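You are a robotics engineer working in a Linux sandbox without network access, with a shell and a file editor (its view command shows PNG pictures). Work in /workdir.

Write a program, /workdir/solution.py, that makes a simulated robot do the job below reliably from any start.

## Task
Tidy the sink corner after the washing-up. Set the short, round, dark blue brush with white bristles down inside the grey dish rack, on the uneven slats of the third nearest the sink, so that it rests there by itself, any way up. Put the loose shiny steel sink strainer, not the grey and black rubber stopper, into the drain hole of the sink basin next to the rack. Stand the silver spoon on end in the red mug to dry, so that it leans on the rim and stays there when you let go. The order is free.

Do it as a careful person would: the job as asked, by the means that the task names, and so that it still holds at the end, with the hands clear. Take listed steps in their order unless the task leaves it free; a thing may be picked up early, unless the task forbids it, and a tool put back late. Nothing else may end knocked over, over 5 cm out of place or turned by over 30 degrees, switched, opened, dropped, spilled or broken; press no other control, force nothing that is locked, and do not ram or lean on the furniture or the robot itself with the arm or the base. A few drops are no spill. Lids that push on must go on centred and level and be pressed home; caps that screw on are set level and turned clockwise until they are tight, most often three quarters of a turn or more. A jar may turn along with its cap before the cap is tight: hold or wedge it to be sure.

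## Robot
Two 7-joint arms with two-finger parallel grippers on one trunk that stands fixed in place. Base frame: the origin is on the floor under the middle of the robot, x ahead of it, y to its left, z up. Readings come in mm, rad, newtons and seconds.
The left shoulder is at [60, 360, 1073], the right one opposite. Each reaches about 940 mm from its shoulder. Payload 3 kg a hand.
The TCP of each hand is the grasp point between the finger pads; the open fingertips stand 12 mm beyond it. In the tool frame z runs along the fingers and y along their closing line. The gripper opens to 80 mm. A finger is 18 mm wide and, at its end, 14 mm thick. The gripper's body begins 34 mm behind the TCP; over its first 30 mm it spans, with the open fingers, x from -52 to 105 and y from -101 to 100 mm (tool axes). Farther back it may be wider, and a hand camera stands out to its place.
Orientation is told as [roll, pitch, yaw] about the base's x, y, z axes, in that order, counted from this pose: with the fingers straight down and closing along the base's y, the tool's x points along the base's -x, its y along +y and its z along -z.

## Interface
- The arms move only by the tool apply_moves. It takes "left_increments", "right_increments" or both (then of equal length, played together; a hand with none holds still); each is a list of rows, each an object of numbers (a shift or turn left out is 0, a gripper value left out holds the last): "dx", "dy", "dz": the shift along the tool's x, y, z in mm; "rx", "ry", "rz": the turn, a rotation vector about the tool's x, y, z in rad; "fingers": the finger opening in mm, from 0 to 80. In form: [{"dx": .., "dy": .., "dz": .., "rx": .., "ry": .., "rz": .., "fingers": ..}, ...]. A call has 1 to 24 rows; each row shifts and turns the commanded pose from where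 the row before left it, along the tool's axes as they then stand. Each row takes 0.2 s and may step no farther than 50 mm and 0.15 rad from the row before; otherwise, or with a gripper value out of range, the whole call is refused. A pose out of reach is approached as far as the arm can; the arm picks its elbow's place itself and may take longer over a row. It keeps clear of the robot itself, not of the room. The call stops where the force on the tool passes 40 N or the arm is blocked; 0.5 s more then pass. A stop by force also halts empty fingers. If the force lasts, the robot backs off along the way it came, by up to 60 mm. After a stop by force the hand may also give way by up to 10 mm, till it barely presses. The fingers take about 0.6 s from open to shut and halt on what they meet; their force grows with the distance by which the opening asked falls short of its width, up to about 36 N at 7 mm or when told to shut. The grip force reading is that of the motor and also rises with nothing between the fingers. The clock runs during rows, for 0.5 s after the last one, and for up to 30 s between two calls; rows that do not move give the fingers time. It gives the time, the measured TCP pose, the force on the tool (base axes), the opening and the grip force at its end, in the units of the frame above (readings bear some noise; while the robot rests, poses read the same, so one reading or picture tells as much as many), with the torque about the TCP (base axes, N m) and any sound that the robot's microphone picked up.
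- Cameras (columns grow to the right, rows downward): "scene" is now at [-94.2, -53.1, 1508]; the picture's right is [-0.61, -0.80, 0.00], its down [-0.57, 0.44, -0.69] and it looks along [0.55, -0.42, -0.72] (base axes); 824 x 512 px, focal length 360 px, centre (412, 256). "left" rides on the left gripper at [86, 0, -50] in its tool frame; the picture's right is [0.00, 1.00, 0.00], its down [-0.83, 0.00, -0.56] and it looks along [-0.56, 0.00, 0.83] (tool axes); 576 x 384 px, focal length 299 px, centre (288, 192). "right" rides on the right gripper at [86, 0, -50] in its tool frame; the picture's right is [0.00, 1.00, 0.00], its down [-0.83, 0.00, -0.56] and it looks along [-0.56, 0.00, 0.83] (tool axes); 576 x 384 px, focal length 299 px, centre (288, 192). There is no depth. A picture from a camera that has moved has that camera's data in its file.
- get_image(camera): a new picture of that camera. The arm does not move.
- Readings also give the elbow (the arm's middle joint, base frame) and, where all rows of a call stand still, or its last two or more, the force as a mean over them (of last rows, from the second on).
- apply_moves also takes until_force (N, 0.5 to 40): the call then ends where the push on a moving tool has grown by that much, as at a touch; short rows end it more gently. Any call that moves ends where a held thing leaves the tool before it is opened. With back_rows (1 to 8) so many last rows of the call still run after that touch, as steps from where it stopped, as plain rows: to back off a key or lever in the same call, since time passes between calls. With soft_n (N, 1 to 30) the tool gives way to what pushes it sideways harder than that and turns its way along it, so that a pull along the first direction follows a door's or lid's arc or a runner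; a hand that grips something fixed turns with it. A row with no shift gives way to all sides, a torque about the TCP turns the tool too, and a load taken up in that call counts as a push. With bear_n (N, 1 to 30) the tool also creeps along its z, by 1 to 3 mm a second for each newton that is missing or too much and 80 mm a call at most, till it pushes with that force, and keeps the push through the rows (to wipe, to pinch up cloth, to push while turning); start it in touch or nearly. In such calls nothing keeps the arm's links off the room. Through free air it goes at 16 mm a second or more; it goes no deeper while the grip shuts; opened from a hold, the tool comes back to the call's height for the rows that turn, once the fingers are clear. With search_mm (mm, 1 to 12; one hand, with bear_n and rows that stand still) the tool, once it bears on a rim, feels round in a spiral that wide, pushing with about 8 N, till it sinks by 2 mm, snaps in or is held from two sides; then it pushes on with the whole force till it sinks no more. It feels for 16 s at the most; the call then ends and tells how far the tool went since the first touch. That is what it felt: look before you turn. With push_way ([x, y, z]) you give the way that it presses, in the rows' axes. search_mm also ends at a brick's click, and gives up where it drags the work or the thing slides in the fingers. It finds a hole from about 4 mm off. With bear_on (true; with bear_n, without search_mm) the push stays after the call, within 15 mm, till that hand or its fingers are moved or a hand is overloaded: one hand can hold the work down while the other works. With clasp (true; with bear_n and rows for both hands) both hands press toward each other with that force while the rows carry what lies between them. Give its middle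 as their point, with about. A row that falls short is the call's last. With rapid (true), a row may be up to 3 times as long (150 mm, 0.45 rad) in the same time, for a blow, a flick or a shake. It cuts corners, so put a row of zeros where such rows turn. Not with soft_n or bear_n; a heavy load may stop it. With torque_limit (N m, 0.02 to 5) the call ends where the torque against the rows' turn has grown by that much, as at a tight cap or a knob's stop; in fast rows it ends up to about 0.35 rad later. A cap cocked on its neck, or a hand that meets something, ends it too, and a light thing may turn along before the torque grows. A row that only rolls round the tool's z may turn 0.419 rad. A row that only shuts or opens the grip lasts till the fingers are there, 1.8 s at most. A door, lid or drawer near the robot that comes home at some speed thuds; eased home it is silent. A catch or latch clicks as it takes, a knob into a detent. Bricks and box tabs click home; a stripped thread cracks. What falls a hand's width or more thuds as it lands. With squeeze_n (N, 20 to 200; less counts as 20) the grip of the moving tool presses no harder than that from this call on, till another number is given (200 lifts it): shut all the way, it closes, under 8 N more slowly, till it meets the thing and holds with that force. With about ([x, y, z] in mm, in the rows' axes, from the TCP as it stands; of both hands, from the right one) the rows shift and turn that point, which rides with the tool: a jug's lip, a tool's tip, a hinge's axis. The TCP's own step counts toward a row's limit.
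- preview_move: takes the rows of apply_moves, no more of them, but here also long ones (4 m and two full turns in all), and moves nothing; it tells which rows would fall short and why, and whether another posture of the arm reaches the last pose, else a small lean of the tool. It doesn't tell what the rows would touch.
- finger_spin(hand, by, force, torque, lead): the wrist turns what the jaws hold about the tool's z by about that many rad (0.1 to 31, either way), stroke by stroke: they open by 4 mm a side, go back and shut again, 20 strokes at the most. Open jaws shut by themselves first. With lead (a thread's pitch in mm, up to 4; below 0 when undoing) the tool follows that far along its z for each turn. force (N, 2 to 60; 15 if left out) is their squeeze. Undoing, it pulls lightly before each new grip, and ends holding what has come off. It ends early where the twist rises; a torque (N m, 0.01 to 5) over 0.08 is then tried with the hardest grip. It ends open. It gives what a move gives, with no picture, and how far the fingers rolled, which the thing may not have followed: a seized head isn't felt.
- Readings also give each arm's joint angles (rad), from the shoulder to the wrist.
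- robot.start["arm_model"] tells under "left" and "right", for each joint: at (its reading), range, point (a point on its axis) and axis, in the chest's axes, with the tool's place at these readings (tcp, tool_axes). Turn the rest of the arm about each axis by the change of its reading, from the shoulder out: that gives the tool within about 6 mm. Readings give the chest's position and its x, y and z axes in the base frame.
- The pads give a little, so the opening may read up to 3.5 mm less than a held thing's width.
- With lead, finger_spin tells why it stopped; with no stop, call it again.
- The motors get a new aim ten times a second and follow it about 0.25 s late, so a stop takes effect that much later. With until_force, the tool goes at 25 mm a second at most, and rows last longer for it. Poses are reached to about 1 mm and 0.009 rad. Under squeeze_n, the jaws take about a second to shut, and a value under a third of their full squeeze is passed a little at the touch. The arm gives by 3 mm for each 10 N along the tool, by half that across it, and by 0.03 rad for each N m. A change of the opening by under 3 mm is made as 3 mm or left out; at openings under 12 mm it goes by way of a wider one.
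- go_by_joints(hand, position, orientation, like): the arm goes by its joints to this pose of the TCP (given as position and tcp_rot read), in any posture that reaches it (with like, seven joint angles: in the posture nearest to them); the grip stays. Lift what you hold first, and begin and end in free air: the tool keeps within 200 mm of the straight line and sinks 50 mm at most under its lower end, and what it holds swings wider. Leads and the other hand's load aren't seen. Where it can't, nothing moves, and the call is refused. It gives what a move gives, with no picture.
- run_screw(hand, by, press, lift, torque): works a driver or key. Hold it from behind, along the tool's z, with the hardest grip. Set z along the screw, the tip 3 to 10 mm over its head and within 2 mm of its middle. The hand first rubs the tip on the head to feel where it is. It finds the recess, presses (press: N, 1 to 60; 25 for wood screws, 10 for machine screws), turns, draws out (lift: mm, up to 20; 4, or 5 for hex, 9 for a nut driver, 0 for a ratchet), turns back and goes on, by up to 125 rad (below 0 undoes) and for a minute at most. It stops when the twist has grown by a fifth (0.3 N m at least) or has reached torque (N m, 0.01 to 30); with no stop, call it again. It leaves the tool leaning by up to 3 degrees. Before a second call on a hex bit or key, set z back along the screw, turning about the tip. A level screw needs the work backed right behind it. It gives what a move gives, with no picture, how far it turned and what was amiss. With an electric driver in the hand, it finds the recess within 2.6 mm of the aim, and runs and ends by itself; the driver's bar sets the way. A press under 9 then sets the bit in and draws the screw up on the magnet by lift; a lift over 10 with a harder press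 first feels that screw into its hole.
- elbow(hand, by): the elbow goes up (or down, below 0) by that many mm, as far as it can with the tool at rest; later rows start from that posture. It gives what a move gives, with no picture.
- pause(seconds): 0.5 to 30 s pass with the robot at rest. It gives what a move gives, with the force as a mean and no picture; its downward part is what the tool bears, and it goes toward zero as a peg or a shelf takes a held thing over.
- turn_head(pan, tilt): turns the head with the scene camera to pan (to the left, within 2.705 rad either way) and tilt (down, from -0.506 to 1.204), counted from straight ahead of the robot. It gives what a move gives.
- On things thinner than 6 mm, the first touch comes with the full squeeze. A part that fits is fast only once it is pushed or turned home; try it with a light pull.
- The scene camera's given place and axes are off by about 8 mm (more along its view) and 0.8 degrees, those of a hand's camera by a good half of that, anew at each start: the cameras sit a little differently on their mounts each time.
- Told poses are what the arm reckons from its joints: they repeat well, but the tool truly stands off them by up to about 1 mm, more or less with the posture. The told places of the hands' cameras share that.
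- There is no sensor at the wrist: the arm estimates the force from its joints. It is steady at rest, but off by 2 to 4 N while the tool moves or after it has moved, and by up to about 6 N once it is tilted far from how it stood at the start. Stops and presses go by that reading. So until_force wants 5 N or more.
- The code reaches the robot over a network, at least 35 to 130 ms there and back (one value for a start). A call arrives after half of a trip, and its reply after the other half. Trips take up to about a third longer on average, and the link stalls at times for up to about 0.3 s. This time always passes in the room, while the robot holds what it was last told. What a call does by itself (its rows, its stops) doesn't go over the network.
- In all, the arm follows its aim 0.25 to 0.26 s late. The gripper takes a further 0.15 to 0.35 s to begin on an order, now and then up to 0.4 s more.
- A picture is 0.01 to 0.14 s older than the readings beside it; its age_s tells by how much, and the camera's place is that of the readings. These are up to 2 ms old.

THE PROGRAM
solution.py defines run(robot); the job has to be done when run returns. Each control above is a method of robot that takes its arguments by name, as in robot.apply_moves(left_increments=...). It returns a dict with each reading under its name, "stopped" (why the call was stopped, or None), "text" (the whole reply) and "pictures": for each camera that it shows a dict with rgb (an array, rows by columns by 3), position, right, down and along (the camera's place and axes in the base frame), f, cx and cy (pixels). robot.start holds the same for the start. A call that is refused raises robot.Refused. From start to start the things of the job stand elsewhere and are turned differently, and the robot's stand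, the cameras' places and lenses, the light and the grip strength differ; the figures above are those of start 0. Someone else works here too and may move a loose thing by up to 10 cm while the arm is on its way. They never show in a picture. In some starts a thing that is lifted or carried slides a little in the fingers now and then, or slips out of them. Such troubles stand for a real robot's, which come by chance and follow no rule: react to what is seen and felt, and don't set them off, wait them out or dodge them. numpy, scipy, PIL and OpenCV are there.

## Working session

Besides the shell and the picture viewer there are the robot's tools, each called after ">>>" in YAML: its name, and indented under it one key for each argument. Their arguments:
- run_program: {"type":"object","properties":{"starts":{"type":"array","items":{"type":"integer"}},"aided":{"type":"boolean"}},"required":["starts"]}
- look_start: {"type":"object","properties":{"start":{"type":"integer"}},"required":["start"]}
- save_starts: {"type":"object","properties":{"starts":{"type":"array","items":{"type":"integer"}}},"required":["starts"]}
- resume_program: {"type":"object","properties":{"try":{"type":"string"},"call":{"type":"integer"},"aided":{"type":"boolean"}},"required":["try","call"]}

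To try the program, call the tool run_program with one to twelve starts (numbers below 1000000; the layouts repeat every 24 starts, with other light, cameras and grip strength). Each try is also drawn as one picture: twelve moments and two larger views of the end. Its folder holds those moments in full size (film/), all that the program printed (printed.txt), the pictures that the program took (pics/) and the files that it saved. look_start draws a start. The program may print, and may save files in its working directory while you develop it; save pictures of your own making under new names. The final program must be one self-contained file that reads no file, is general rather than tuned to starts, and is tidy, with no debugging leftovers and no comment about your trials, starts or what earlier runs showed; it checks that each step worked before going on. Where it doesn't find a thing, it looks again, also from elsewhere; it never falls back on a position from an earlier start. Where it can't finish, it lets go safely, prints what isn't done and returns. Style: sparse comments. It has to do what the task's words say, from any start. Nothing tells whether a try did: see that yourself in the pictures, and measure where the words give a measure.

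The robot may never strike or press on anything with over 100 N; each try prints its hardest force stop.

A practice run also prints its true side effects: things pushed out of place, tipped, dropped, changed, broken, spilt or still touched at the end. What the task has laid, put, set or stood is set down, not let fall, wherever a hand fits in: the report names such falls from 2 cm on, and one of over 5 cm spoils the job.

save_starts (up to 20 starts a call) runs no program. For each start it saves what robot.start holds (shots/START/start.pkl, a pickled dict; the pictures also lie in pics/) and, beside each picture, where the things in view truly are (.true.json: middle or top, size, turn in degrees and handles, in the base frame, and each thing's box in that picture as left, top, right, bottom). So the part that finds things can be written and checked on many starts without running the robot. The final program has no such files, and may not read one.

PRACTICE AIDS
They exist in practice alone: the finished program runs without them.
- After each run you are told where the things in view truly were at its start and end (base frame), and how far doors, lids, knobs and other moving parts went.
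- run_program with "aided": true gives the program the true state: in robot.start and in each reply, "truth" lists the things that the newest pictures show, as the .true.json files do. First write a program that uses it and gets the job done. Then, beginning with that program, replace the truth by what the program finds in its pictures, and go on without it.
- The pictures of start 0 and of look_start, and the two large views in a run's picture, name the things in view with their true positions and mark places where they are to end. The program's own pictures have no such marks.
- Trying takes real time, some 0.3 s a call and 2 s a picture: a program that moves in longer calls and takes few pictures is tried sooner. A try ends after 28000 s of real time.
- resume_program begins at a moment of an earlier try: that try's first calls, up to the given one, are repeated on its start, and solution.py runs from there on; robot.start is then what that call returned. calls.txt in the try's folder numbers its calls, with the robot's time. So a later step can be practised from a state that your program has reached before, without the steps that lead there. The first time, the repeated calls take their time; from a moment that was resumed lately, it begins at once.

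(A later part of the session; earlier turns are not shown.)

>>> run_program:
  starts: [1056,1057,1058,1059,1060,1061,1062,1063,1064,1065,1066,1067]

```text
start 1056: the program ran to its end; ended at 338 s after 195 calls; force stops 0; side effects: none; picture: runs/060_start1056/film.png
truly, at the start (base frame, mm): palm brush middle [817.0, -501.0, 958.0], turned -6.0 degrees; dish rack top [669.0, -186.0, 941.0], turned -90.0 degrees; basket strainer middle [821.0, -595.0, 951.0], turned -89.0 degrees; basket drain hole top [559.0, -549.0, 728.0], turned -90.0 degrees; spoon middle [381.0, -22.0, 919.0], turned -10.0 degrees; mug middle [392.0, -168.0, 957.0], turned 80.0 degrees; pull-down spray head middle [636.0, -569.0, 1147.0], slid to -0.0 (shut 0.0, open 75.0); tea towel middle [481.0, 225.0, 913.0], its own corners [[355.0, 315.0, 911.0], [353.0, 309.0, 913.0], [363.0, 310.0, 914.0], [364.0, 313.0, 916.0]], 26% lying open; dish rack middle [689.0, -85.0, 979.0], turned -90.0 degrees
truly, at the end (base frame, mm): palm brush middle [663.0, -188.0, 971.0], turned -1.0 degrees; dish rack top [669.0, -186.0, 941.0], turned -90.0 degrees; basket strainer middle [559.0, -550.0, 735.0], turned -69.0 degrees; basket drain hole top [559.0, -549.0, 728.0], turned -90.0 degrees; spoon middle [396.0, -160.0, 992.0], turned -104.0 degrees; pull-down spray head middle [636.0, -569.0, 1147.0], slid to -0.0 (shut 0.0, open 75.0)
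truly, parts that move: pull-down spray head slides from 0 (shut) to 75 (open) mm: -0 at the start, -0 to -0 on the way, -0 at the end; brush soap button slides from 0 (shut) to 6 (open) mm: -0 at the start, -0 to -0 on the way, -0 at the end; tap spout turns from -45 (shut) to 48 (open) degrees: -45.1 at the start, -45.1 to -45.1 on the way, -45.1 at the end; tap lever turns from 0 (shut) to 42 (open) degrees: -0 at the start, -0 to -0 on the way, -0 at the end; tap heat knob turns from 0 (shut) to 90 (open) degrees: -0 at the start, -0 to -0 on the way, -0 at the end; spray button slides from 0 (shut) to 2 (open) mm: -0 at the start, -0 to -0 on the way, -0 at the end; left sink cupboard door turns from 0 (shut) to 108 (open) degrees: 0 at the start, 0 to 0 on the way, 0 at the end; pan cupboard door turns from 0 (shut) to 108 (open) degrees: 0 at the start, 0 to 0 on the way, 0 at the end
Done.

start 1057: the program ran to its end; ended at 344 s after 204 calls; force stops 0; side effects: none; picture: runs/060_start1057/film.png
truly, at the start (base frame, mm): palm brush middle [767.0, -452.0, 958.0], turned -6.0 degrees; dish rack top [619.0, -136.0, 941.0], turned -90.0 degrees; basket strainer middle [771.0, -545.0, 951.0], turned -89.0 degrees; basket drain hole top [508.0, -499.0, 728.0], turned -90.0 degrees; spoon middle [293.0, 5.0, 919.0], turned 10.0 degrees; red mug top [347.0, -158.0, 917.0], turned 114.0 degrees; pull-down spray head middle [586.0, -519.0, 1147.0], slid to -0.0 (shut 0.0, open 75.0); spray button middle [590.0, -535.0, 1134.0], slid to -0.0 (shut 0.0, open 2.0); tap spout middle [691.0, -621.0, 1252.0], turned to -45.1 degrees (shut -45.0, open 48.0); mug middle [340.0, -142.0, 957.0], turned 114.0 degrees; dish rack middle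 [639.0, -36.0, 979.0], turned -90.0 degrees; tap lever middle [699.0, -771.0, 990.0], turned to -0.0 degrees (shut 0.0, open 42.0)
truly, at the end (base frame, mm): palm brush middle [602.0, -140.0, 971.0], turned 0.0 degrees; dish rack top [619.0, -136.0, 941.0], turned -90.0 degrees; basket strainer middle [508.0, -497.0, 735.0], turned -115.0 degrees; basket drain hole top [508.0, -499.0, 728.0], turned -90.0 degrees; spoon middle [339.0, -124.0, 1001.0], turned -79.0 degrees; red mug top [347.0, -158.0, 917.0], turned 114.0 degrees; pull-down spray head middle [586.0, -519.0, 1147.0], slid to -0.0 (shut 0.0, open 75.0); tap spout middle [691.0, -621.0, 1252.0], turned to -45.1 degrees (shut -45.0, open 48.0)
truly, parts that move: pull-down spray head slides from 0 (shut) to 75 (open) mm: -0 at the start, -0 to -0 on the way, -0 at the end; spray button slides from 0 (shut) to 2 (open) mm: -0 at the start, -0 to -0 on the way, -0 at the end; tap spout turns from -45 (shut) to 48 (open) degrees: -45.1 at the start, -45.1 to -45.1 on the way, -45.1 at the end; tap lever turns from 0 (shut) to 42 (open) degrees: -0 at the start, -0 to -0 on the way, -0 at the end; brush soap button slides from 0 (shut) to 6 (open) mm: -0 at the start, -0 to -0 on the way, -0 at the end; tap heat knob turns from 0 (shut) to 90 (open) degrees: -0 at the start, -0 to -0 on the way, -0 at the end; left sink cupboard door turns from 0 (shut) to 108 (open) degrees: 0 at the start, 0 to 0 on the way, 0 at the end; pan cupboard door turns from 0 (shut) to 108 (open) degrees: 0 at the start, 0 to 0 on the way, 0 at the end
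Done.

start 1058: the program ran to its end; ended at 388 s after 225 calls; force stops 0; side effects: none; picture: runs/060_start1058/film.png
truly, at the start (base frame, mm): palm brush middle [817.0, -152.0, 958.0], turned -6.0 degrees; dish rack top [669.0, 164.0, 941.0], turned -90.0 degrees; basket strainer middle [821.0, -245.0, 951.0], turned -89.0 degrees; basket drain hole top [559.0, -199.0, 728.0], turned -90.0 degrees; spoon middle [369.0, 368.0, 919.0], turned -160.0 degrees; pull-down spray head middle [636.0, -219.0, 1147.0], slid to -0.0 (shut 0.0, open 75.0); spray button middle [640.0, -235.0, 1134.0], slid to -0.0 (shut 0.0, open 2.0); tap spout middle [741.0, -321.0, 1252.0], turned to -45.1 degrees (shut -45.0, open 48.0); mug middle [350.0, 107.0, 957.0], turned 72.0 degrees; dish rack middle [689.0, 264.0, 979.0], turned -90.0 degrees; tap lever middle [749.0, -471.0, 990.0], turned to -0.0 degrees (shut 0.0, open 42.0); brush soap button middle [822.0, -104.0, 957.0], slid to -0.0 (shut 0.0, open 6.0); tap heat knob middle [802.0, -466.0, 991.0], turned to -0.0 degrees (shut 0.0, open 90.0); ribbed drip mat middle [781.0, -402.0, 923.0], turned -90.0 degrees; disposer stopper middle [792.0, -26.0, 930.0], turned -90.0 degrees
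truly, at the end (base frame, mm): palm brush middle [657.0, 168.0, 971.0], turned 19.0 degrees; dish rack top [669.0, 164.0, 941.0], turned -90.0 degrees; basket strainer middle [561.0, -200.0, 735.0], turned 31.0 degrees; basket drain hole top [559.0, -199.0, 728.0], turned -90.0 degrees; spoon middle [344.0, 63.0, 992.0], turned 91.0 degrees; tea towel middle [481.0, 575.0, 913.0], its own corners [[355.0, 665.0, 911.0], [353.0, 659.0, 913.0], [363.0, 660.0, 914.0], [364.0, 663.0, 916.0]], 26% lying open
truly, parts that move: pull-down spray head slides from 0 (shut) to 75 (open) mm: -0 at the start, -0 to -0 on the way, -0 at the end; spray button slides from 0 (shut) to 2 (open) mm: -0 at the start, -0 to -0 on the way, -0 at the end; tap spout turns from -45 (shut) to 48 (open) degrees: -45.1 at the start, -45.1 to -45.1 on the way, -45.1 at the end; tap lever turns from 0 (shut) to 42 (open) degrees: -0 at the start, -0 to -0 on the way, -0 at the end; brush soap button slides from 0 (shut) to 6 (open) mm: -0 at the start, -0 to -0 on the way, -0 at the end; tap heat knob turns from 0 (shut) to 90 (open) degrees: -0 at the start, -0 to -0 on the way, -0 at the end; left sink cupboard door turns from 0 (shut) to 108 (open) degrees: 0 at the start, 0 to 0 on the way, 0 at the end; pan cupboard door turns from 0 (shut) to 108 (open) degrees: 0 at the start, 0 to 0 on the way, 0 at the end
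spoon: the spoon is not where it was
Done.

start 1059: the program ran to its end; ended at 351 s after 211 calls; force stops 0; side effects: none; picture: runs/060_start1059/film.png
truly, at the start (base frame, mm): palm brush middle [767.0, -551.0, 958.0], turned -6.0 degrees; dish rack top [619.0, -236.0, 941.0], turned -90.0 degrees; basket strainer middle [771.0, -645.0, 951.0], turned -89.0 degrees; basket drain hole top [509.0, -599.0, 728.0], turned -90.0 degrees; spoon middle [337.0, -28.0, 919.0], turned -174.0 degrees; pull-down spray head middle [586.0, -619.0, 1147.0], slid to -0.0 (shut 0.0, open 75.0); dish rack middle [639.0, -135.0, 979.0], turned -90.0 degrees; tap spout middle [691.0, -721.0, 1252.0], turned to -45.1 degrees (shut -45.0, open 48.0); tea towel middle [431.0, 175.0, 913.0], its own corners [[305.0, 265.0, 911.0], [303.0, 259.0, 913.0], [313.0, 260.0, 914.0], [314.0, 263.0, 916.0]], 26% lying open; brush soap button middle [772.0, -504.0, 957.0], slid to -0.0 (shut 0.0, open 6.0); disposer stopper middle [742.0, -426.0, 930.0], turned -90.0 degrees; mug middle [249.0, -244.0, 957.0], turned 84.0 degrees
truly, at the end (base frame, mm): palm brush middle [613.0, -231.0, 971.0], turned 0.0 degrees; dish rack top [619.0, -236.0, 941.0], turned -90.0 degrees; basket strainer middle [510.0, -599.0, 735.0], turned -94.0 degrees; basket drain hole top [509.0, -599.0, 728.0], turned -90.0 degrees; spoon middle [242.0, -289.0, 993.0], turned 84.0 degrees; pull-down spray head middle [586.0, -619.0, 1147.0], slid to -0.0 (shut 0.0, open 75.0); mug middle [249.0, -244.0, 957.0], turned 84.0 degrees; tap spout middle [691.0, -721.0, 1252.0], turned to -45.1 degrees (shut -45.0, open 48.0)
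truly, parts that move: pull-down spray head slides from 0 (shut) to 75 (open) mm: -0 at the start, -0 to -0 on the way, -0 at the end; tap spout turns from -45 (shut) to 48 (open) degrees: -45.1 at the start, -45.1 to -45.1 on the way, -45.1 at the end; brush soap button slides from 0 (shut) to 6 (open) mm: -0 at the start, -0 to -0 on the way, -0 at the end; tap lever turns from 0 (shut) to 42 (open) degrees: -0 at the start, -0 to -0 on the way, -0 at the end; tap heat knob turns from 0 (shut) to 90 (open) degrees: -0 at the start, -0 to -0 on the way, -0 at the end; spray button slides from 0 (shut) to 2 (open) mm: -0 at the start, -0 to -0 on the way, -0 at the end; left sink cupboard door turns from 0 (shut) to 108 (open) degrees: 0 at the start, 0 to 0 on the way, 0 at the end; pan cupboard door turns from 0 (shut) to 108 (open) degrees: 0 at the start, 0 to 0 on the way, 0 at the end
strainer: the strainer is not where it was
Done.

start 1060: the program ran to its end; ended at 459 s after 263 calls; force stops 0; side effects: none; picture: runs/060_start1060/film.png
truly, at the start (base frame, mm): palm brush middle [917.0, -252.0, 958.0], turned -6.0 degrees; dish rack top [769.0, 64.0, 941.0], turned -90.0 degrees; basket strainer middle [921.0, -345.0, 951.0], turned -89.0 degrees; basket drain hole top [659.0, -299.0, 728.0], turned -90.0 degrees; spoon middle [484.0, 241.0, 919.0], turned 117.0 degrees; dish rack middle [789.0, 164.0, 979.0], turned -90.0 degrees; mug middle [413.0, 7.0, 957.0], turned -68.0 degrees; tea towel middle [581.0, 475.0, 913.0], its own corners [[455.0, 565.0, 911.0], [453.0, 559.0, 913.0], [463.0, 560.0, 914.0], [464.0, 563.0, 916.0]], 26% lying open
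truly, at the end (base frame, mm): palm brush middle [750.0, 55.0, 971.0], turned 15.0 degrees; dish rack top [769.0, 64.0, 941.0], turned -90.0 degrees; basket strainer middle [659.0, -299.0, 735.0], turned 101.0 degrees; basket drain hole top [659.0, -299.0, 728.0], turned -90.0 degrees; spoon middle [420.0, 1.0, 993.0], turned 125.0 degrees; tea towel middle [581.0, 475.0, 913.0], its own corners [[455.0, 565.0, 911.0], [453.0, 559.0, 913.0], [463.0, 560.0, 914.0], [464.0, 563.0, 916.0]], 26% lying open
truly, parts that move: pull-down spray head slides from 0 (shut) to 75 (open) mm: -0 at the start, -0 to -0 on the way, -0 at the end; tap spout turns from -45 (shut) to 48 (open) degrees: -45.1 at the start, -45.1 to -45.1 on the way, -45.1 at the end; tap lever turns from 0 (shut) to 42 (open) degrees: -0 at the start, -0 to -0 on the way, -0 at the end; brush soap button slides from 0 (shut) to 6 (open) mm: -0 at the start, -0 to -0 on the way, -0 at the end; tap heat knob turns from 0 (shut) to 90 (open) degrees: -0 at the start, -0 to -0 on the way, -0 at the end; left sink cupboard door turns from 0 (shut) to 108 (open) degrees: 0 at the start, 0 to 0 on the way, 0 at the end; pan cupboard door turns from 0 (shut) to 108 (open) degrees: 0 at the start, 0 to 0 on the way, 0 at the end
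spoon: the spoon is not where it was
spoon: the spoon has slipped out of the fingers
Done.

start 1061: the program ran to its end; ended at 381 s after 223 calls; force stops 0; side effects: none; picture: runs/060_start1061/film.png
truly, at the start (base frame, mm): palm brush middle [867.0, -302.0, 958.0], turned -6.0 degrees; dish rack top [719.0, 14.0, 941.0], turned -90.0 degrees; basket strainer middle [871.0, -395.0, 951.0], turned -89.0 degrees; basket drain hole top [609.0, -349.0, 728.0], turned -90.0 degrees; spoon middle [400.0, 268.0, 919.0], turned -168.0 degrees; pull-down spray head middle [686.0, -369.0, 1147.0], slid to -0.0 (shut 0.0, open 75.0); spray button middle [690.0, -385.0, 1134.0], slid to -0.0 (shut 0.0, open 2.0); mug middle [386.0, 45.0, 957.0], turned 66.0 degrees; tap spout middle [791.0, -471.0, 1252.0], turned to -45.1 degrees (shut -45.0, open 48.0); brush soap button middle [872.0, -254.0, 957.0], slid to -0.0 (shut 0.0, open 6.0); tap lever middle [799.0, -621.0, 990.0], turned to -0.0 degrees (shut 0.0, open 42.0); disposer stopper middle [842.0, -176.0, 930.0], turned -90.0 degrees; tap heat knob middle [852.0, -616.0, 991.0], turned to -0.0 degrees (shut 0.0, open 90.0); ribbed drip mat middle [831.0, -552.0, 923.0], turned -90.0 degrees
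truly, at the end (base frame, mm): palm brush middle [711.0, 14.0, 971.0], turned 1.0 degrees; dish rack top [719.0, 14.0, 941.0], turned -90.0 degrees; basket strainer middle [608.0, -350.0, 735.0], turned -102.0 degrees; basket drain hole top [609.0, -349.0, 728.0], turned -90.0 degrees; spoon middle [405.0, 23.0, 993.0], turned 166.0 degrees; tea towel middle [531.0, 425.0, 913.0], its own corners [[405.0, 515.0, 911.0], [403.0, 509.0, 913.0], [413.0, 510.0, 914.0], [414.0, 513.0, 916.0]], 26% lying open
truly, parts that move: pull-down spray head slides from 0 (shut) to 75 (open) mm: -0 at the start, -0 to -0 on the way, -0 at the end; spray button slides from 0 (shut) to 2 (open) mm: -0 at the start, -0 to -0 on the way, -0 at the end; tap spout turns from -45 (shut) to 48 (open) degrees: -45.1 at the start, -45.1 to -45.1 on the way, -45.1 at the end; brush soap button slides from 0 (shut) to 6 (open) mm: -0 at the start, -0 to -0 on the way, -0 at the end; tap lever turns from 0 (shut) to 42 (open) degrees: -0 at the start, -0 to -0 on the way, -0 at the end; tap heat knob turns from 0 (shut) to 90 (open) degrees: -0 at the start, -0 to -0 on the way, -0 at the end; left sink cupboard door turns from 0 (shut) to 108 (open) degrees: 0 at the start, 0 to 0 on the way, 0 at the end; pan cupboard door turns from 0 (shut) to 108 (open) degrees: 0 at the start, 0 to 0 on the way, 0 at the end
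Done.

start 1062: the program ran to its end; ended at 853 s after 496 calls; force stops 0; side effects: none; picture: runs/060_start1062/film.png
truly, at the start (base frame, mm): palm brush middle [767.0, -452.0, 958.0], turned -6.0 degrees; dish rack top [619.0, -136.0, 941.0], turned -90.0 degrees; basket strainer middle [771.0, -545.0, 951.0], turned -89.0 degrees; basket drain hole top [508.0, -499.0, 728.0], turned -90.0 degrees; spoon middle [273.0, 51.0, 919.0], turned -103.0 degrees; red mug top [323.0, -116.0, 917.0], turned -23.0 degrees; pull-down spray head middle [586.0, -519.0, 1147.0], slid to -0.0 (shut 0.0, open 75.0); mug middle [339.0, -123.0, 957.0], turned -23.0 degrees; spray button middle [590.0, -535.0, 1134.0], slid to -0.0 (shut 0.0, open 2.0); tap spout middle [691.0, -621.0, 1252.0], turned to -45.1 degrees (shut -45.0, open 48.0); dish rack middle [639.0, -36.0, 979.0], turned -90.0 degrees; tea towel middle [431.0, 275.0, 913.0], its own corners [[305.0, 365.0, 911.0], [303.0, 359.0, 913.0], [313.0, 360.0, 914.0], [314.0, 363.0, 916.0]], 26% lying open
truly, at the end (base frame, mm): palm brush middle [618.0, -138.0, 971.0], turned 0.0 degrees; dish rack top [619.0, -136.0, 941.0], turned -90.0 degrees; basket strainer middle [507.0, -499.0, 735.0], turned 124.0 degrees; basket drain hole top [508.0, -499.0, 728.0], turned -90.0 degrees; spoon middle [394.0, -65.0, 960.0], turned 147.0 degrees; red mug top [323.0, -116.0, 917.0], turned -23.0 degrees; pull-down spray head middle [586.0, -519.0, 1147.0], slid to -0.0 (shut 0.0, open 75.0); tap spout middle [691.0, -621.0, 1252.0], turned to -45.1 degrees (shut -45.0, open 48.0)
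truly, parts that move: pull-down spray head slides from 0 (shut) to 75 (open) mm: -0 at the start, -0 to -0 on the way, -0 at the end; spray button slides from 0 (shut) to 2 (open) mm: -0 at the start, -0 to -0 on the way, -0 at the end; tap spout turns from -45 (shut) to 48 (open) degrees: -45.1 at the start, -45.1 to -45.1 on the way, -45.1 at the end; brush soap button slides from 0 (shut) to 6 (open) mm: -0 at the start, -0 to -0 on the way, -0 at the end; tap lever turns from 0 (shut) to 42 (open) degrees: -0 at the start, -0 to -0 on the way, -0 at the end; tap heat knob turns from 0 (shut) to 90 (open) degrees: -0 at the start, -0 to -0 on the way, -0 at the end; left sink cupboard door turns from 0 (shut) to 108 (open) degrees: 0 at the start, 0 to 0 on the way, 0 at the end; pan cupboard door turns from 0 (shut) to 108 (open) degrees: 0 at the start, 0 to 0 on the way, 0 at the end
strainer: stopped (right hand): the held thing left the tool; the commanded pose is now the measured one
strainer: the strainer has slipped out of the fingers
strainer: the strainer has slipped out of the fingers
spoon: the spoon has slipped out of the fingers
spoon: the spoon is not where it was
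spoon: stopped in row 2 (right hand): the held thing left the tool; the commanded pose is now the measured one
spoon: the spoon has twisted between the fingers
spoon: the spoon has twisted between the fingers
spoon: stopped (right hand): the held thing left the tool; the commanded pose is now the measured one
spoon: the spoon has slipped out of the fingers
spoon: the spoon was not found
Not done: the spoon is not in the mug.

start 1063: the program ran to its end; ended at 403 s after 242 calls; force stops 0; side effects: none; picture: runs/060_start1063/film.png
truly, at the start (base frame, mm): palm brush middle [767.0, -302.0, 958.0], turned -6.0 degrees; dish rack top [619.0, 14.0, 941.0], turned -90.0 degrees; basket strainer middle [771.0, -395.0, 951.0], turned -89.0 degrees; basket drain hole top [509.0, -349.0, 728.0], turned -90.0 degrees; spoon middle [286.0, 234.0, 919.0], turned -23.0 degrees; pull-down spray head middle [586.0, -369.0, 1147.0], slid to -0.0 (shut 0.0, open 75.0); dish rack middle [639.0, 114.0, 979.0], turned -90.0 degrees; rack cutlery cup middle [812.0, -8.0, 969.0], turned -90.0 degrees; disposer stopper middle [742.0, -176.0, 930.0], turned -90.0 degrees; mug middle [310.0, 39.0, 957.0], turned -53.0 degrees; brush soap button middle [772.0, -254.0, 957.0], slid to -0.0 (shut 0.0, open 6.0)
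truly, at the end (base frame, mm): palm brush middle [591.0, 12.0, 971.0], turned 1.0 degrees; basket strainer middle [509.0, -349.0, 735.0], turned 7.0 degrees; basket drain hole top [509.0, -349.0, 728.0], turned -90.0 degrees; spoon middle [326.0, 59.0, 993.0], turned -176.0 degrees; tea towel middle [431.0, 425.0, 913.0], its own corners [[305.0, 515.0, 911.0], [303.0, 509.0, 913.0], [313.0, 510.0, 914.0], [314.0, 513.0, 916.0]], 26% lying open; pull-down spray head middle [586.0, -369.0, 1147.0], slid to -0.0 (shut 0.0, open 75.0); tap spout middle [691.0, -471.0, 1252.0], turned to -45.1 degrees (shut -45.0, open 48.0)
truly, parts that move: pull-down spray head slides from 0 (shut) to 75 (open) mm: -0 at the start, -0 to -0 on the way, -0 at the end; brush soap button slides from 0 (shut) to 6 (open) mm: -0 at the start, -0 to -0 on the way, -0 at the end; tap spout turns from -45 (shut) to 48 (open) degrees: -45.1 at the start, -45.1 to -45.1 on the way, -45.1 at the end; tap lever turns from 0 (shut) to 42 (open) degrees: -0 at the start, -0 to -0 on the way, -0 at the end; tap heat knob turns from 0 (shut) to 90 (open) degrees: -0 at the start, -0 to -0 on the way, -0 at the end; spray button slides from 0 (shut) to 2 (open) mm: -0 at the start, -0 to -0 on the way, -0 at the end; left sink cupboard door turns from 0 (shut) to 108 (open) degrees: 0 at the start, 0 to 0 on the way, 0 at the end; pan cupboard door turns from 0 (shut) to 108 (open) degrees: 0 at the start, 0 to 0 on the way, 0 at the end
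spoon: the spoon is not where it was
Done.

start 1064: the program ran to its end; ended at 319 s after 195 calls; force stops 0; side effects: none; picture: runs/060_start1064/film.png
truly, at the start (base frame, mm): palm brush middle [767.0, -502.0, 958.0], turned -6.0 degrees; dish rack top [619.0, -186.0, 941.0], turned -90.0 degrees; basket strainer middle [771.0, -595.0, 951.0], turned -89.0 degrees; basket drain hole top [508.0, -549.0, 728.0], turned -90.0 degrees; spoon middle [328.0, -80.0, 919.0], turned 21.0 degrees; pull-down spray head middle [586.0, -569.0, 1147.0], slid to -0.0 (shut 0.0, open 75.0); mug middle [310.0, -247.0, 957.0], turned 102.0 degrees; dish rack middle [639.0, -86.0, 979.0], turned -90.0 degrees; tea towel middle [431.0, 225.0, 913.0], its own corners [[305.0, 315.0, 911.0], [303.0, 309.0, 913.0], [313.0, 310.0, 914.0], [314.0, 313.0, 916.0]], 26% lying open; rack cutlery cup middle [812.0, -208.0, 969.0], turned -90.0 degrees
truly, at the end (base frame, mm): palm brush middle [613.0, -177.0, 970.0], turned -159.0 degrees; dish rack top [619.0, -186.0, 941.0], turned -90.0 degrees; basket strainer middle [510.0, -549.0, 735.0], turned -70.0 degrees; basket drain hole top [508.0, -549.0, 728.0], turned -90.0 degrees; spoon middle [300.0, -234.0, 998.0], turned -66.0 degrees; red mug top [314.0, -264.0, 917.0], turned 102.0 degrees; pull-down spray head middle [586.0, -569.0, 1147.0], slid to -0.0 (shut 0.0, open 75.0); tap spout middle [691.0, -671.0, 1252.0], turned to -45.1 degrees (shut -45.0, open 48.0); mug middle [310.0, -247.0, 957.0], turned 102.0 degrees
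truly, parts that move: pull-down spray head slides from 0 (shut) to 75 (open) mm: -0 at the start, -0 to -0 on the way, -0 at the end; tap spout turns from -45 (shut) to 48 (open) degrees: -45.1 at the start, -45.1 to -45.1 on the way, -45.1 at the end; brush soap button slides from 0 (shut) to 6 (open) mm: -0 at the start, -0 to -0 on the way, -0 at the end; tap lever turns from 0 (shut) to 42 (open) degrees: -0 at the start, -0 to -0 on the way, -0 at the end; tap heat knob turns from 0 (shut) to 90 (open) degrees: -0 at the start, -0 to -0 on the way, -0 at the end; left sink cupboard door turns from 0 (shut) to 108 (open) degrees: 0 at the start, 0 to 0 on the way, 0 at the end; pan cupboard door turns from 0 (shut) to 108 (open) degrees: 0 at the start, 0 to 0 on the way, 0 at the end
Done.

start 1065: the program ran to its end; ended at 371 s after 225 calls; force stops 0; side effects: none; picture: runs/060_start1065/film.png
truly, at the start (base frame, mm): palm brush middle [817.0, -352.0, 958.0], turned -6.0 degrees; dish rack top [669.0, -36.0, 941.0], turned -90.0 degrees; basket strainer middle [821.0, -445.0, 951.0], turned -89.0 degrees; basket drain hole top [559.0, -399.0, 728.0], turned -90.0 degrees; spoon middle [340.0, 171.0, 919.0], turned -6.0 degrees; pull-down spray head middle [636.0, -419.0, 1147.0], slid to -0.0 (shut 0.0, open 75.0); dish rack middle [689.0, 64.0, 979.0], turned -90.0 degrees; rack cutlery cup middle [862.0, -58.0, 969.0], turned -90.0 degrees; mug middle [320.0, -49.0, 957.0], turned -144.0 degrees; tea towel middle [481.0, 375.0, 913.0], its own corners [[355.0, 465.0, 911.0], [353.0, 459.0, 913.0], [363.0, 460.0, 914.0], [364.0, 463.0, 916.0]], 26% lying open
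truly, at the end (base frame, mm): palm brush middle [646.0, -40.0, 971.0], turned 2.0 degrees; dish rack top [669.0, -36.0, 941.0], turned -90.0 degrees; basket strainer middle [560.0, -400.0, 735.0], turned -136.0 degrees; basket drain hole top [559.0, -399.0, 728.0], turned -90.0 degrees; spoon middle [358.0, -26.0, 993.0], turned -152.0 degrees; pull-down spray head middle [636.0, -419.0, 1147.0], slid to -0.0 (shut 0.0, open 75.0); tea towel middle [481.0, 375.0, 913.0], its own corners [[355.0, 465.0, 911.0], [353.0, 459.0, 913.0], [363.0, 460.0, 914.0], [364.0, 463.0, 916.0]], 26% lying open
truly, parts that move: pull-down spray head slides from 0 (shut) to 75 (open) mm: -0 at the start, -0 to -0 on the way, -0 at the end; tap spout turns from -45 (shut) to 48 (open) degrees: -45.1 at the start, -45.1 to -45.1 on the way, -45.1 at the end; brush soap button slides from 0 (shut) to 6 (open) mm: -0 at the start, -0 to -0 on the way, -0 at the end; tap lever turns from 0 (shut) to 42 (open) degrees: -0 at the start, -0 to -0 on the way, -0 at the end; tap heat knob turns from 0 (shut) to 90 (open) degrees: -0 at the start, -0 to -0 on the way, -0 at the end; spray button slides from 0 (shut) to 2 (open) mm: -0 at the start, -0 to -0 on the way, -0 at the end; left sink cupboard door turns from 0 (shut) to 108 (open) degrees: 0 at the start, 0 to 0 on the way, 0 at the end; pan cupboard door turns from 0 (shut) to 108 (open) degrees: 0 at the start, 0 to 0 on the way, 0 at the end
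spoon: the spoon is not where it was
Done.

start 1066: the program ran to its end; ended at 472 s after 273 calls; force stops 0; side effects: none; picture: runs/060_start1066/film.png
truly, at the start (base frame, mm): palm brush middle [767.0, -502.0, 958.0], turned -6.0 degrees; dish rack top [619.0, -186.0, 941.0], turned -90.0 degrees; basket strainer middle [771.0, -595.0, 951.0], turned -89.0 degrees; basket drain hole top [508.0, -549.0, 728.0], turned -90.0 degrees; spoon middle [298.0, -34.0, 919.0], turned 161.0 degrees; red mug top [336.0, -241.0, 917.0], turned 65.0 degrees; dish rack middle [639.0, -86.0, 979.0], turned -90.0 degrees; pull-down spray head middle [586.0, -569.0, 1147.0], slid to -0.0 (shut 0.0, open 75.0); spray button middle [590.0, -585.0, 1134.0], slid to -0.0 (shut 0.0, open 2.0); tea towel middle [431.0, 225.0, 913.0], its own corners [[305.0, 315.0, 911.0], [303.0, 309.0, 913.0], [313.0, 310.0, 914.0], [314.0, 313.0, 916.0]], 26% lying open; mug middle [344.0, -225.0, 957.0], turned 65.0 degrees; tap spout middle [691.0, -671.0, 1252.0], turned to -45.1 degrees (shut -45.0, open 48.0); rack cutlery cup middle [812.0, -208.0, 969.0], turned -90.0 degrees
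truly, at the end (base frame, mm): palm brush middle [611.0, -182.0, 970.0], turned 3.0 degrees; dish rack top [619.0, -186.0, 941.0], turned -90.0 degrees; basket strainer middle [510.0, -549.0, 735.0], turned 79.0 degrees; basket drain hole top [508.0, -549.0, 728.0], turned -90.0 degrees; spoon middle [353.0, -262.0, 993.0], turned 122.0 degrees; red mug top [336.0, -241.0, 917.0], turned 65.0 degrees; pull-down spray head middle [586.0, -569.0, 1147.0], slid to -0.0 (shut 0.0, open 75.0); tap spout middle [691.0, -671.0, 1252.0], turned to -45.1 degrees (shut -45.0, open 48.0); mug middle [344.0, -225.0, 957.0], turned 65.0 degrees
truly, parts that move: pull-down spray head slides from 0 (shut) to 75 (open) mm: -0 at the start, -0 to -0 on the way, -0 at the end; spray button slides from 0 (shut) to 2 (open) mm: -0 at the start, -0 to -0 on the way, -0 at the end; tap spout turns from -45 (shut) to 48 (open) degrees: -45.1 at the start, -45.1 to -45.1 on the way, -45.1 at the end; tap lever turns from 0 (shut) to 42 (open) degrees: -0 at the start, -0 to -0 on the way, -0 at the end; tap heat knob turns from 0 (shut) to 90 (open) degrees: -0 at the start, -0 to -0 on the way, -0 at the end; brush soap button slides from 0 (shut) to 6 (open) mm: -0 at the start, -0 to -0 on the way, -0 at the end; left sink cupboard door turns from 0 (shut) to 108 (open) degrees: 0 at the start, 0 to 0 on the way, 0 at the end; pan cupboard door turns from 0 (shut) to 108 (open) degrees: 0 at the start, 0 to 0 on the way, 0 at the end
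spoon: the spoon is not where it was
Done.

start 1067: the program ran to its end; ended at 282 s after 176 calls; force stops 0; side effects: none; picture: runs/060_start1067/film.png
truly, at the start (base frame, mm): palm brush middle [767.0, -401.0, 958.0], turned -6.0 degrees; dish rack top [619.0, -86.0, 941.0], turned -90.0 degrees; basket strainer middle [771.0, -495.0, 951.0], turned -89.0 degrees; basket drain hole top [509.0, -449.0, 728.0], turned -90.0 degrees; spoon middle [292.0, 139.0, 919.0], turned 154.0 degrees; pull-down spray head middle [586.0, -469.0, 1147.0], slid to -0.0 (shut 0.0, open 75.0); tap spout middle [691.0, -571.0, 1252.0], turned to -45.1 degrees (shut -45.0, open 48.0); dish rack middle [639.0, 15.0, 979.0], turned -90.0 degrees; mug middle [269.0, -151.0, 957.0], turned 126.0 degrees; rack cutlery cup middle [812.0, -108.0, 969.0], turned -90.0 degrees; tap lever middle [699.0, -721.0, 990.0], turned to -0.0 degrees (shut 0.0, open 42.0); brush soap button middle [772.0, -354.0, 957.0], slid to -0.0 (shut 0.0, open 6.0); ribbed drip mat middle [731.0, -652.0, 923.0], turned -90.0 degrees; tap heat knob middle [752.0, -716.0, 991.0], turned to -0.0 degrees (shut 0.0, open 90.0); disposer stopper middle [742.0, -276.0, 930.0], turned -90.0 degrees
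truly, at the end (base frame, mm): palm brush middle [620.0, -85.0, 971.0], turned -1.0 degrees; dish rack top [619.0, -86.0, 941.0], turned -90.0 degrees; basket strainer middle [509.0, -448.0, 735.0], turned -14.0 degrees; basket drain hole top [509.0, -449.0, 728.0], turned -90.0 degrees; spoon middle [308.0, -188.0, 1000.0], turned 141.0 degrees; pull-down spray head middle [586.0, -469.0, 1147.0], slid to -0.0 (shut 0.0, open 75.0); tap spout middle [691.0, -571.0, 1252.0], turned to -45.1 degrees (shut -45.0, open 48.0); tea towel middle [431.0, 325.0, 913.0], its own corners [[305.0, 415.0, 911.0], [303.0, 409.0, 913.0], [313.0, 410.0, 914.0], [314.0, 413.0, 916.0]], 26% lying open
truly, parts that move: pull-down spray head slides from 0 (shut) to 75 (open) mm: -0 at the start, -0 to -0 on the way, -0 at the end; tap spout turns from -45 (shut) to 48 (open) degrees: -45.1 at the start, -45.1 to -45.1 on the way, -45.1 at the end; tap lever turns from 0 (shut) to 42 (open) degrees: -0 at the start, -0 to -0 on the way, -0 at the end; brush soap button slides from 0 (shut) to 6 (open) mm: -0 at the start, -0 to -0 on the way, -0 at the end; tap heat knob turns from 0 (shut) to 90 (open) degrees: -0 at the start, -0 to -0 on the way, -0 at the end; left sink cupboard door turns from 0 (shut) to 108 (open) degrees: 0 at the start, 0 to 0 on the way, 0 at the end; pan cupboard door turns from 0 (shut) to 108 (open) degrees: 0 at the start, 0 to 0 on the way, 0 at the end
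Done.
```

View /workdir/runs/060_start1062/film.png

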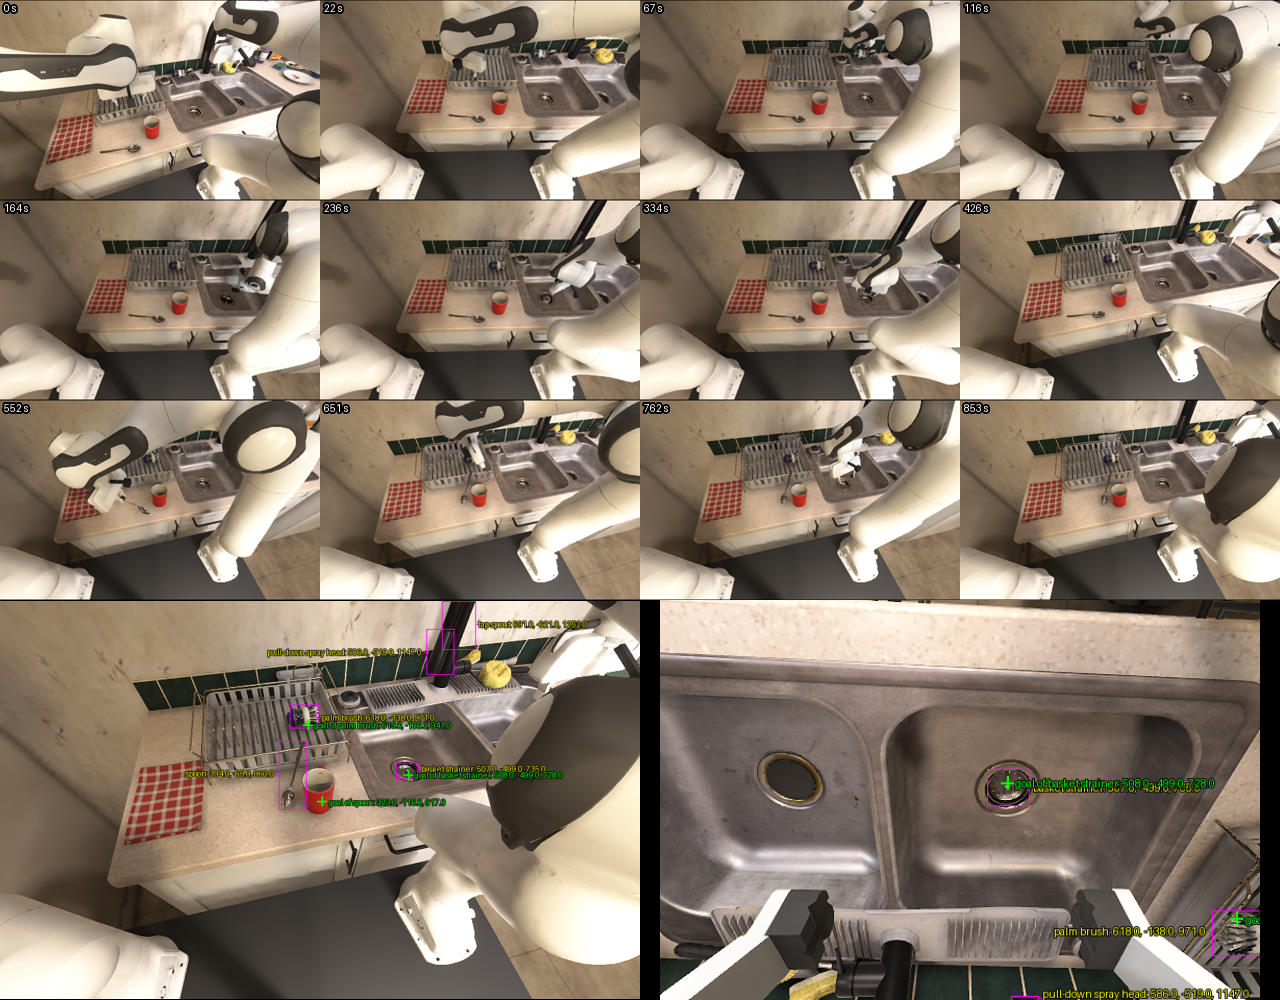

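```bash
cd /workdir; ls runs/060_start1062 runs/060_start1062/pics | head -200 | tr '\n' ' '; cat mont.py; cat src/things.py | sed -n 38,140p
```

```text
runs/060_start1062: calls.txt film film.png pics printed.txt solution.py  runs/060_start1062/pics: 000_left.json 000_left.png 000_right.json 000_right.png 000_scene.json 000_scene.png 003_scene.json 003_scene.png 005_scene.json 005_scene.png 007_scene.json 007_scene.png 012_right.json 012_right.png 014_right.json 014_right.png 018_right.json 018_right.png 024_right.json 024_right.png 028_right.json 028_right.png 037_right.json 037_right.png 039_right.json 039_right.png 043_right.json 043_right.png 046_right.json 046_right.png 049_right.json 049_right.png 052_right.json 052_right.png 056_right.json 056_right.png 058_right.json 058_right.png 077_right.json 077_right.png 079_right.json 079_right.png 085_right.json 085_right.png 090_right.json 090_right.png 095_right.json 095_right.png 097_right.json 097_right.png 103_right.json 103_right.png 114_right.json 114_right.png 121_right.json 121_right.png 128_right.json 128_right.png 132_right.json 132_right.png 137_right.json 137_right.png 140_right.json 140_right.png 151_right.json 151_right.png 153_right.json 153_right.png 163_right.json 163_right.png 166_right.json 166_right.png 170_right.json 170_right.png 174_right.json 174_right.png 180_right.json 180_right.png 182_right.json 182_right.png 188_right.json 188_right.png 191_right.json 191_right.png 193_right.json 193_right.png 201_right.json 201_right.png 204_right.json 204_right.png 211_right.json 211_right.png 213_right.json 213_right.png 218_right.json 218_right.png 223_right.json 223_right.png 225_right.json 225_right.png 235_right.json 235_right.png 238_right.json 238_right.png 245_right.json 245_right.png 247_right.json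 247_right.png 249_right.json 249_right.png 251_right.json 251_right.png 259_scene.json 259_scene.png 265_right.json 265_right.png 268_right.json 268_right.png 274_right.json 274_right.png 279_right.json 279_right.png 282_right.json 282_right.png 285_right.json 285_right.png 287_right.json 287_right.png 291_scene.json 291_scene.png 296_right.json 296_right.png 298_right.json 298_right.png 301_right.json 301_right.png 304_right.json 304_right.png 307_right.json 307_right.png 309_right.json 309_right.png 313_scene.json 313_scene.png 318_right.json 318_right.png 320_right.json 320_right.png 336_right.json 336_right.png 338_right.json 338_right.png 342_right.json 342_right.png 344_right.json 344_right.png 348_scene.json 348_scene.png 353_right.json 353_right.png 355_right.json 355_right.png 361_right.json 361_right.png 370_right.json 370_right.png 372_right.json 372_right.png 375_right.json 375_right.png 377_right.json 377_right.png 381_scene.json 381_scene.png 386_right.json 386_right.png 388_right.json 388_right.png 394_right.json 394_right.png 402_right.json 402_right.png 405_right.json 405_right.png 410_right.json 410_right.png 414_right.json 414_right.png 418_right.json 418_right.png 420_right.json import pickle,sys,numpy as np,cv2
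def m(ss,cam,out,cols):
    ims=[]
    for s in ss:
        d=pickle.load(open(f'shots/{s}/start.pkl','rb'))
        im=d['pictures'][cam]['rgb'][:,:,::-1].copy()
        cv2.putText(im,str(s),(5,25),0,0.8,(0,255,0),2)
        ims.append(im)
    while len(ims)%cols: ims.append(ims[0]*0)
    cv2.imwrite(out,np.vstack([np.hstack(ims[i:i+cols]) for i in range(0,len(ims),cols)]))
m(range(0,6),'scene','/tmp/a.png',2)
m(range(0,12),'right','/tmp/b.png',3)
    [trace([(42, y, 33), (60, y, 36), (73, y, 22)], 5) for y in (-7, 7)],
    [(48, 0, 31), (60, 0, 31), (70, 0, 20), (70, 0, 5), (62, 0, -10), (48, 0, -22)], [RED] * 6)
SPOON_SIDE = np.array(
    [(-95, 0, -6.5), (-92, 5.8, -7), (-80, 6.6, -7.5), (-70, 6.3, -7.3), (-50, 5.6, -4.5), (-25, 4.2, 0.2),
     (0, 2.9, 4.9), (15, 2.4, 7.6), (26, 3, 7.2), (33, 4.1, 6), (38, 10.6, 5.2), (46, 16.4, 4.2),
     (56, 19.4, 4), (65, 19.5, 4), (76, 17.5, 4.3), (86, 12.5, 5.2), (92, 6.8, 5.6), (94, 0, 5.5)])


def on_spoon(x, y=0):
    return np.stack(np.broadcast_arrays(x, y, np.interp(x, *SPOON_SIDE.T[::2])), -1)


def spoon_edges(bowl):
    return [trace(part * [1, side, 1], 4, weight)
            for side in (1, -1) for part, weight in ((SPOON_SIDE[:9], 1), (SPOON_SIDE[8:], bowl))]


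def spoon_spots(*grids):
    return [on_spoon(x, y) for xs, ys in grids for x in xs for y in ys]


ON_SPOON = spoon_spots((range(-84, 24, 9), [0]), ((48, 58, 68, 78), (-9, 0, 9)))
BY_SPOON = spoon_spots(((40, 55, 70, 85), (-30, 30)), ((-80, -50, -20, 10), (-15, 15)), ((-108, 106), (-6, 6)))
SPOON_SHAPE = Outline(spoon_edges(2.5), ON_SPOON + BY_SPOON,
                      [0.55 * ODD] * len(ON_SPOON) + [-0.75 * ODD] * len(BY_SPOON))
SPOON_OUTLINE = Outline(spoon_edges(3.5))

BOWL = np.array([62.0, 0.0, 0.0])
KNOB = np.array([0.0, 0.0, 23.5])
PIN = np.array([0.0, 0.0, -21.0])
SEATED_Z = 735.0
LEANING_Z = 755.0


@dataclass(eq=False)
class Thing:
    """A loose thing, in its own axes."""
    name: str
    shape: object
    sure: float             # the score from which a fit counts
    play: tuple             # how far a fit may stray from a resting pose, in mm and degrees
    rests: list             # the height of its middle, its roll, its pitch and a step in yaw, for each way to rest
    drums: list             # its bulk as an obstacle
    balls: list = ()        # its bulk as a load
    opening: float = 0
    widths: tuple = ()      # the grip reads between these two while it holds the thing
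    squeeze: float = 40
    held_shape: object = None
    loose: tuple = ()       # how far it tends to slide and pivot between the fingers
    tip: tuple = ()         # the point that has to hit its mark
    slack: float = 0        # by how much that point may be off

    def solids(self, pose):
        return [(pose.at + pose.rot @ middle, pose.rot @ axis, *size) for middle, axis, *size in self.drums]

    def bulk(self, pose):
        balls = np.array(self.balls, float)
        return np.c_[pose.at + balls[:, :3] @ pose.rot.T, balls[:, 3]]

    def resting(self, places, yaws=None):
        poses = [each_with_each(places + UP * height, turn(UP, np.arange(0, 360, step) if yaws is None else yaws)
                                @ turn([0, 1, 0], pitch) @ turn([1, 0, 0], roll))
                 for height, roll, pitch, step in self.rests]
        return map(np.concatenate, zip(*poses))


BRUSH = Thing("brush", BRUSH_SHAPE, 0.55, (5, 5, 5, 10, 10, 0),
              [(29, 0, 90, 20), (55, 0, 0, 360), (48, 0, 180, 360)],
              [((0, 0, -5), UP, 31, 50)], [(0, 0, z, 32) for z in (-28, 0, 22)], 74, (20, 68))
STRAINER = Thing("strainer", STRAINER_SHAPE, 0.28, (5, 5, 5, 10, 10, 0),
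                 [(23, 0, 45, 24), (9, 0, 17, 40), (27, 0, 162, 40), (29, 0, 180, 360)],
                 [((0, 0, 8), UP, 40, 15), ((0, 0, 0), UP, 8, 28)], [(0, 0, 8, 41), (0, 0, -22, 8)],
                 24, (1, 19), 40, STRAINER_SHAPE, loose=(4, 1, 4, 1.5, 16, 0), tip=(0, 0, -28), slack=5)
SPOON = Thing("spoon", SPOON_SHAPE, 0.4, (5, 5, 0.7, 8, 1.5, 4),
              [(9, 0, 0, 6), (9, 15, 0, 6), (9, -15, 0, 6), (9, 180, 2, 6)],
              [((0, 0, 0), (1, 0, 0), 10, 95), ((64, 0, 0), UP, 30, 8)],
              [(x, 0, 0, r) for x, r in ((-88, 10), (-60, 8), (0, 10), (30, 12), (55, 21), (75, 21))],
              24, (0.8, 16), 20, SPOON_OUTLINE, loose=(1.5, 0.8, 1.5, 8, 10, 1), tip=(94.5, 0, 3), slack=9)
MUG = Thing("mug", MUG_SHAPE, 0.36, (5, 5, 1, 0, 0, 0), [(47.5, 0, 0, 360)],
            [((0, 0, 0), UP, 40, 48), ((56, 0, 5), (0, 1, 0), 30, 8)])
STOPPER = Thing("stopper", STOPPER_SHAPE, 0.42, (5, 5, 3, 3, 3, 0), [(16, 0, 0, 360)],
                [((0, 0, 0), UP, 45, 19)])


def in_drain(drain):
    """The strainer's poses from seated to leaning in the drain."""
    places = np.vstack([spread_out(drain + UP * z, 9, 3) for z in np.arange(SEATED_Z, LEANING_Z + 9, 4)])
    axes = [heading(np.arange(0, 360, 450 / tilt), tilt) for tilt in np.arange(0.1, 45, 7)]
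    return each_with_each(places, aim(UP, np.vstack(axes)))


def lodged(drain):
    """The poses in which the strainer can come to rest when it falls into the drain's recess."""
    out, tilt, yaw = np.meshgrid(np.arange(0, 70, 3), np.arange(30, 181, 7.5), np.arange(0, 360, 12), indexing="ij")
    rots = aim(UP, heading(yaw, tilt))
    skin = np.vstack([ring(r, h)[::2] for r, h in STRAINER_SHAPE.rh] + [PIN])
    points = np.moveaxis(np.float32(rots) @ np.float32(skin.T), 3, 0)
    height = (np.interp(np.hypot(points[0] + out[..., None], points[1]), *DRAIN_PROFILE) - points[2]).max(-1)
    steady = height < np.maximum(minimum_filter(height, 3, mode=("nearest", "nearest", "wrap")) + 0.5, BASIN_Z)
    spins = turn(UP, np.arange(0, 360, 8))[:, None]
    at = apply(spins, np.stack([out, 0 * out, height], -1)[steady])
    return drain + at.reshape(-1, 3), (spins @ rots[steady]).reshape(-1, 3, 3)
```

```bash
cd /workdir && cat sheet.py; sed -n 255,425p runs/060_start1062/calls.txt | awk '{printf "%s:%s:%s ", $1,$2,substr($4,1,5)}'
```

```text
import sys,cv2,numpy as np,glob
def sheet(fs,out='/tmp/a.png',cols=3,flip=True,scale=1):
    ims=[]
    for f in fs:
        im=cv2.imread(f)
        if 'scene' in f: im=cv2.resize(im,(576,384),interpolation=cv2.INTER_AREA)
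        elif flip: im=im[::-1,::-1].copy()
        if scale!=1: im=cv2.resize(im,None,fx=scale,fy=scale,interpolation=cv2.INTER_CUBIC)
        cv2.putText(im,f.split('/')[-1][:-4],(5,15),0,0.5,(0,255,0),1)
        ims.append(im)
    while len(ims)%cols: ims.append(ims[0]*0)
    cv2.imwrite(out,np.vstack([np.hstack(ims[i:i+cols]) for i in range(0,len(ims),cols)]))
if __name__=='__main__':
    sheet(sys.argv[2:],cols=int(sys.argv[1]))
255:436.2:apply 256:438.8:go_by 257:441.0:go_by 258:442.2:go_by 259:442.3:get_i 260:444.7:apply 261:444.8:get_i 262:446.7:apply 263:447.9:go_by 264:448.0:get_i 265:450.7:go_by 266:450.8:get_i 267:455.7:go_by 268:456.7:go_by 269:456.8:get_i 270:458.3:go_by 271:458.4:get_i 272:460.9:go_by 273:462.1:go_by 274:463.2:turn_ 275:463.3:get_i 276:474.4:apply 277:476.2:go_by 278:477.6:go_by 279:478.8:go_by 280:478.9:get_i 281:480.6:apply 282:480.6:get_i 283:485.3:apply 284:486.1:apply 285:488.2:apply 286:489.5:apply 287:490.7:apply 288:493.1:go_by 289:494.0:go_by 290:494.9:go_by 291:496.6:apply 292:499.8:apply 293:501.4:apply 294:503.8:apply 295:505.8:apply 296:506.9:go_by 297:507.0:get_i 298:509.7:go_by 299:509.7:get_i 300:514.5:go_by 301:515.4:go_by 302:515.5:get_i 303:517.0:go_by 304:517.1:get_i 305:519.3:go_by 306:520.5:go_by 307:521.6:turn_ 308:521.6:get_i 309:530.5:apply 310:532.4:go_by 311:533.8:go_by 312:535.5:go_by 313:535.6:get_i 314:538.3:apply 315:538.4:get_i 316:543.1:apply 317:543.9:apply 318:545.9:apply 319:547.4:apply 320:548.6:apply 321:548.7:get_i 322:552.2:go_by 323:554.0:apply 324:557.3:apply 325:558.9:apply 326:561.3:apply 327:563.5:apply 328:564.5:go_by 329:564.6:get_i 330:567.3:go_by 331:567.4:get_i 332:572.1:go_by 333:572.9:go_by 334:573.0:get_i 335:575.1:go_by 336:575.2:get_i 337:578.5:go_by 338:580.0:go_by 339:581.0:turn_ 340:581.1:get_i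 341:593.3:apply 342:595.8:go_by 343:597.2:go_by 344:598.9:go_by 345:599.0:get_i 346:600.9:apply 347:600.9:get_i 348:605.7:apply 349:606.5:apply 350:608.5:apply 351:610.4:apply 352:611.6:apply 353:611.6:get_i 354:617.3:go_by 355:618.7:go_by 356:620.1:go_by 357:621.7:apply 358:623.7:apply 359:625.3:go_by 360:625.5:get_i 361:628.0:go_by 362:629.2:go_by 363:629.3:get_i 364:634.4:go_by 365:636.9:go_by 366:638.9:go_by 367:639.9:go_by 368:640.0:get_i 369:641.7:go_by 370:643.9:go_by 371:645.5:go_by 372:645.5:get_i 373:650.6:go_by 374:651.8:go_by 375:651.9:get_i 376:653.9:go_by 377:654.0:get_i 378:660.8:go_by 379:661.6:go_by 380:661.7:get_i 381:664.8:go_by 382:666.1:go_by 383:666.2:get_i 384:670.6:go_by 385:671.5:go_by 386:671.6:get_i 387:673.9:go_by 388:675.3:go_by 389:675.4:get_i 390:682.3:go_by 391:682.4:get_i 392:684.7:go_by 393:685.5:go_by 394:685.6:get_i 395:691.7:go_by 396:691.7:get_i 397:694.2:go_by 398:695.0:go_by 399:695.1:get_i 400:698.5:go_by 401:700.1:go_by 402:700.9:go_by 403:701.0:get_i 404:702.6:go_by 405:704.8:go_by 406:704.9:get_i 407:712.0:go_by 408:712.0:get_i 409:713.8:go_by 410:713.9:get_i 411:720.7:go_by 412:720.7:get_i 413:722.7:go_by 414:722.8:get_i 415:727.8:go_by 416:728.6:go_by 417:728.7:get_i 418:731.5:go_by 419:732.7:go_by 420:733.5:go_by 421:733.6:get_i 422:737.7:go_by 423:738.8:go_by 424:738.9:get_i 425:741.4:go_by 
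```

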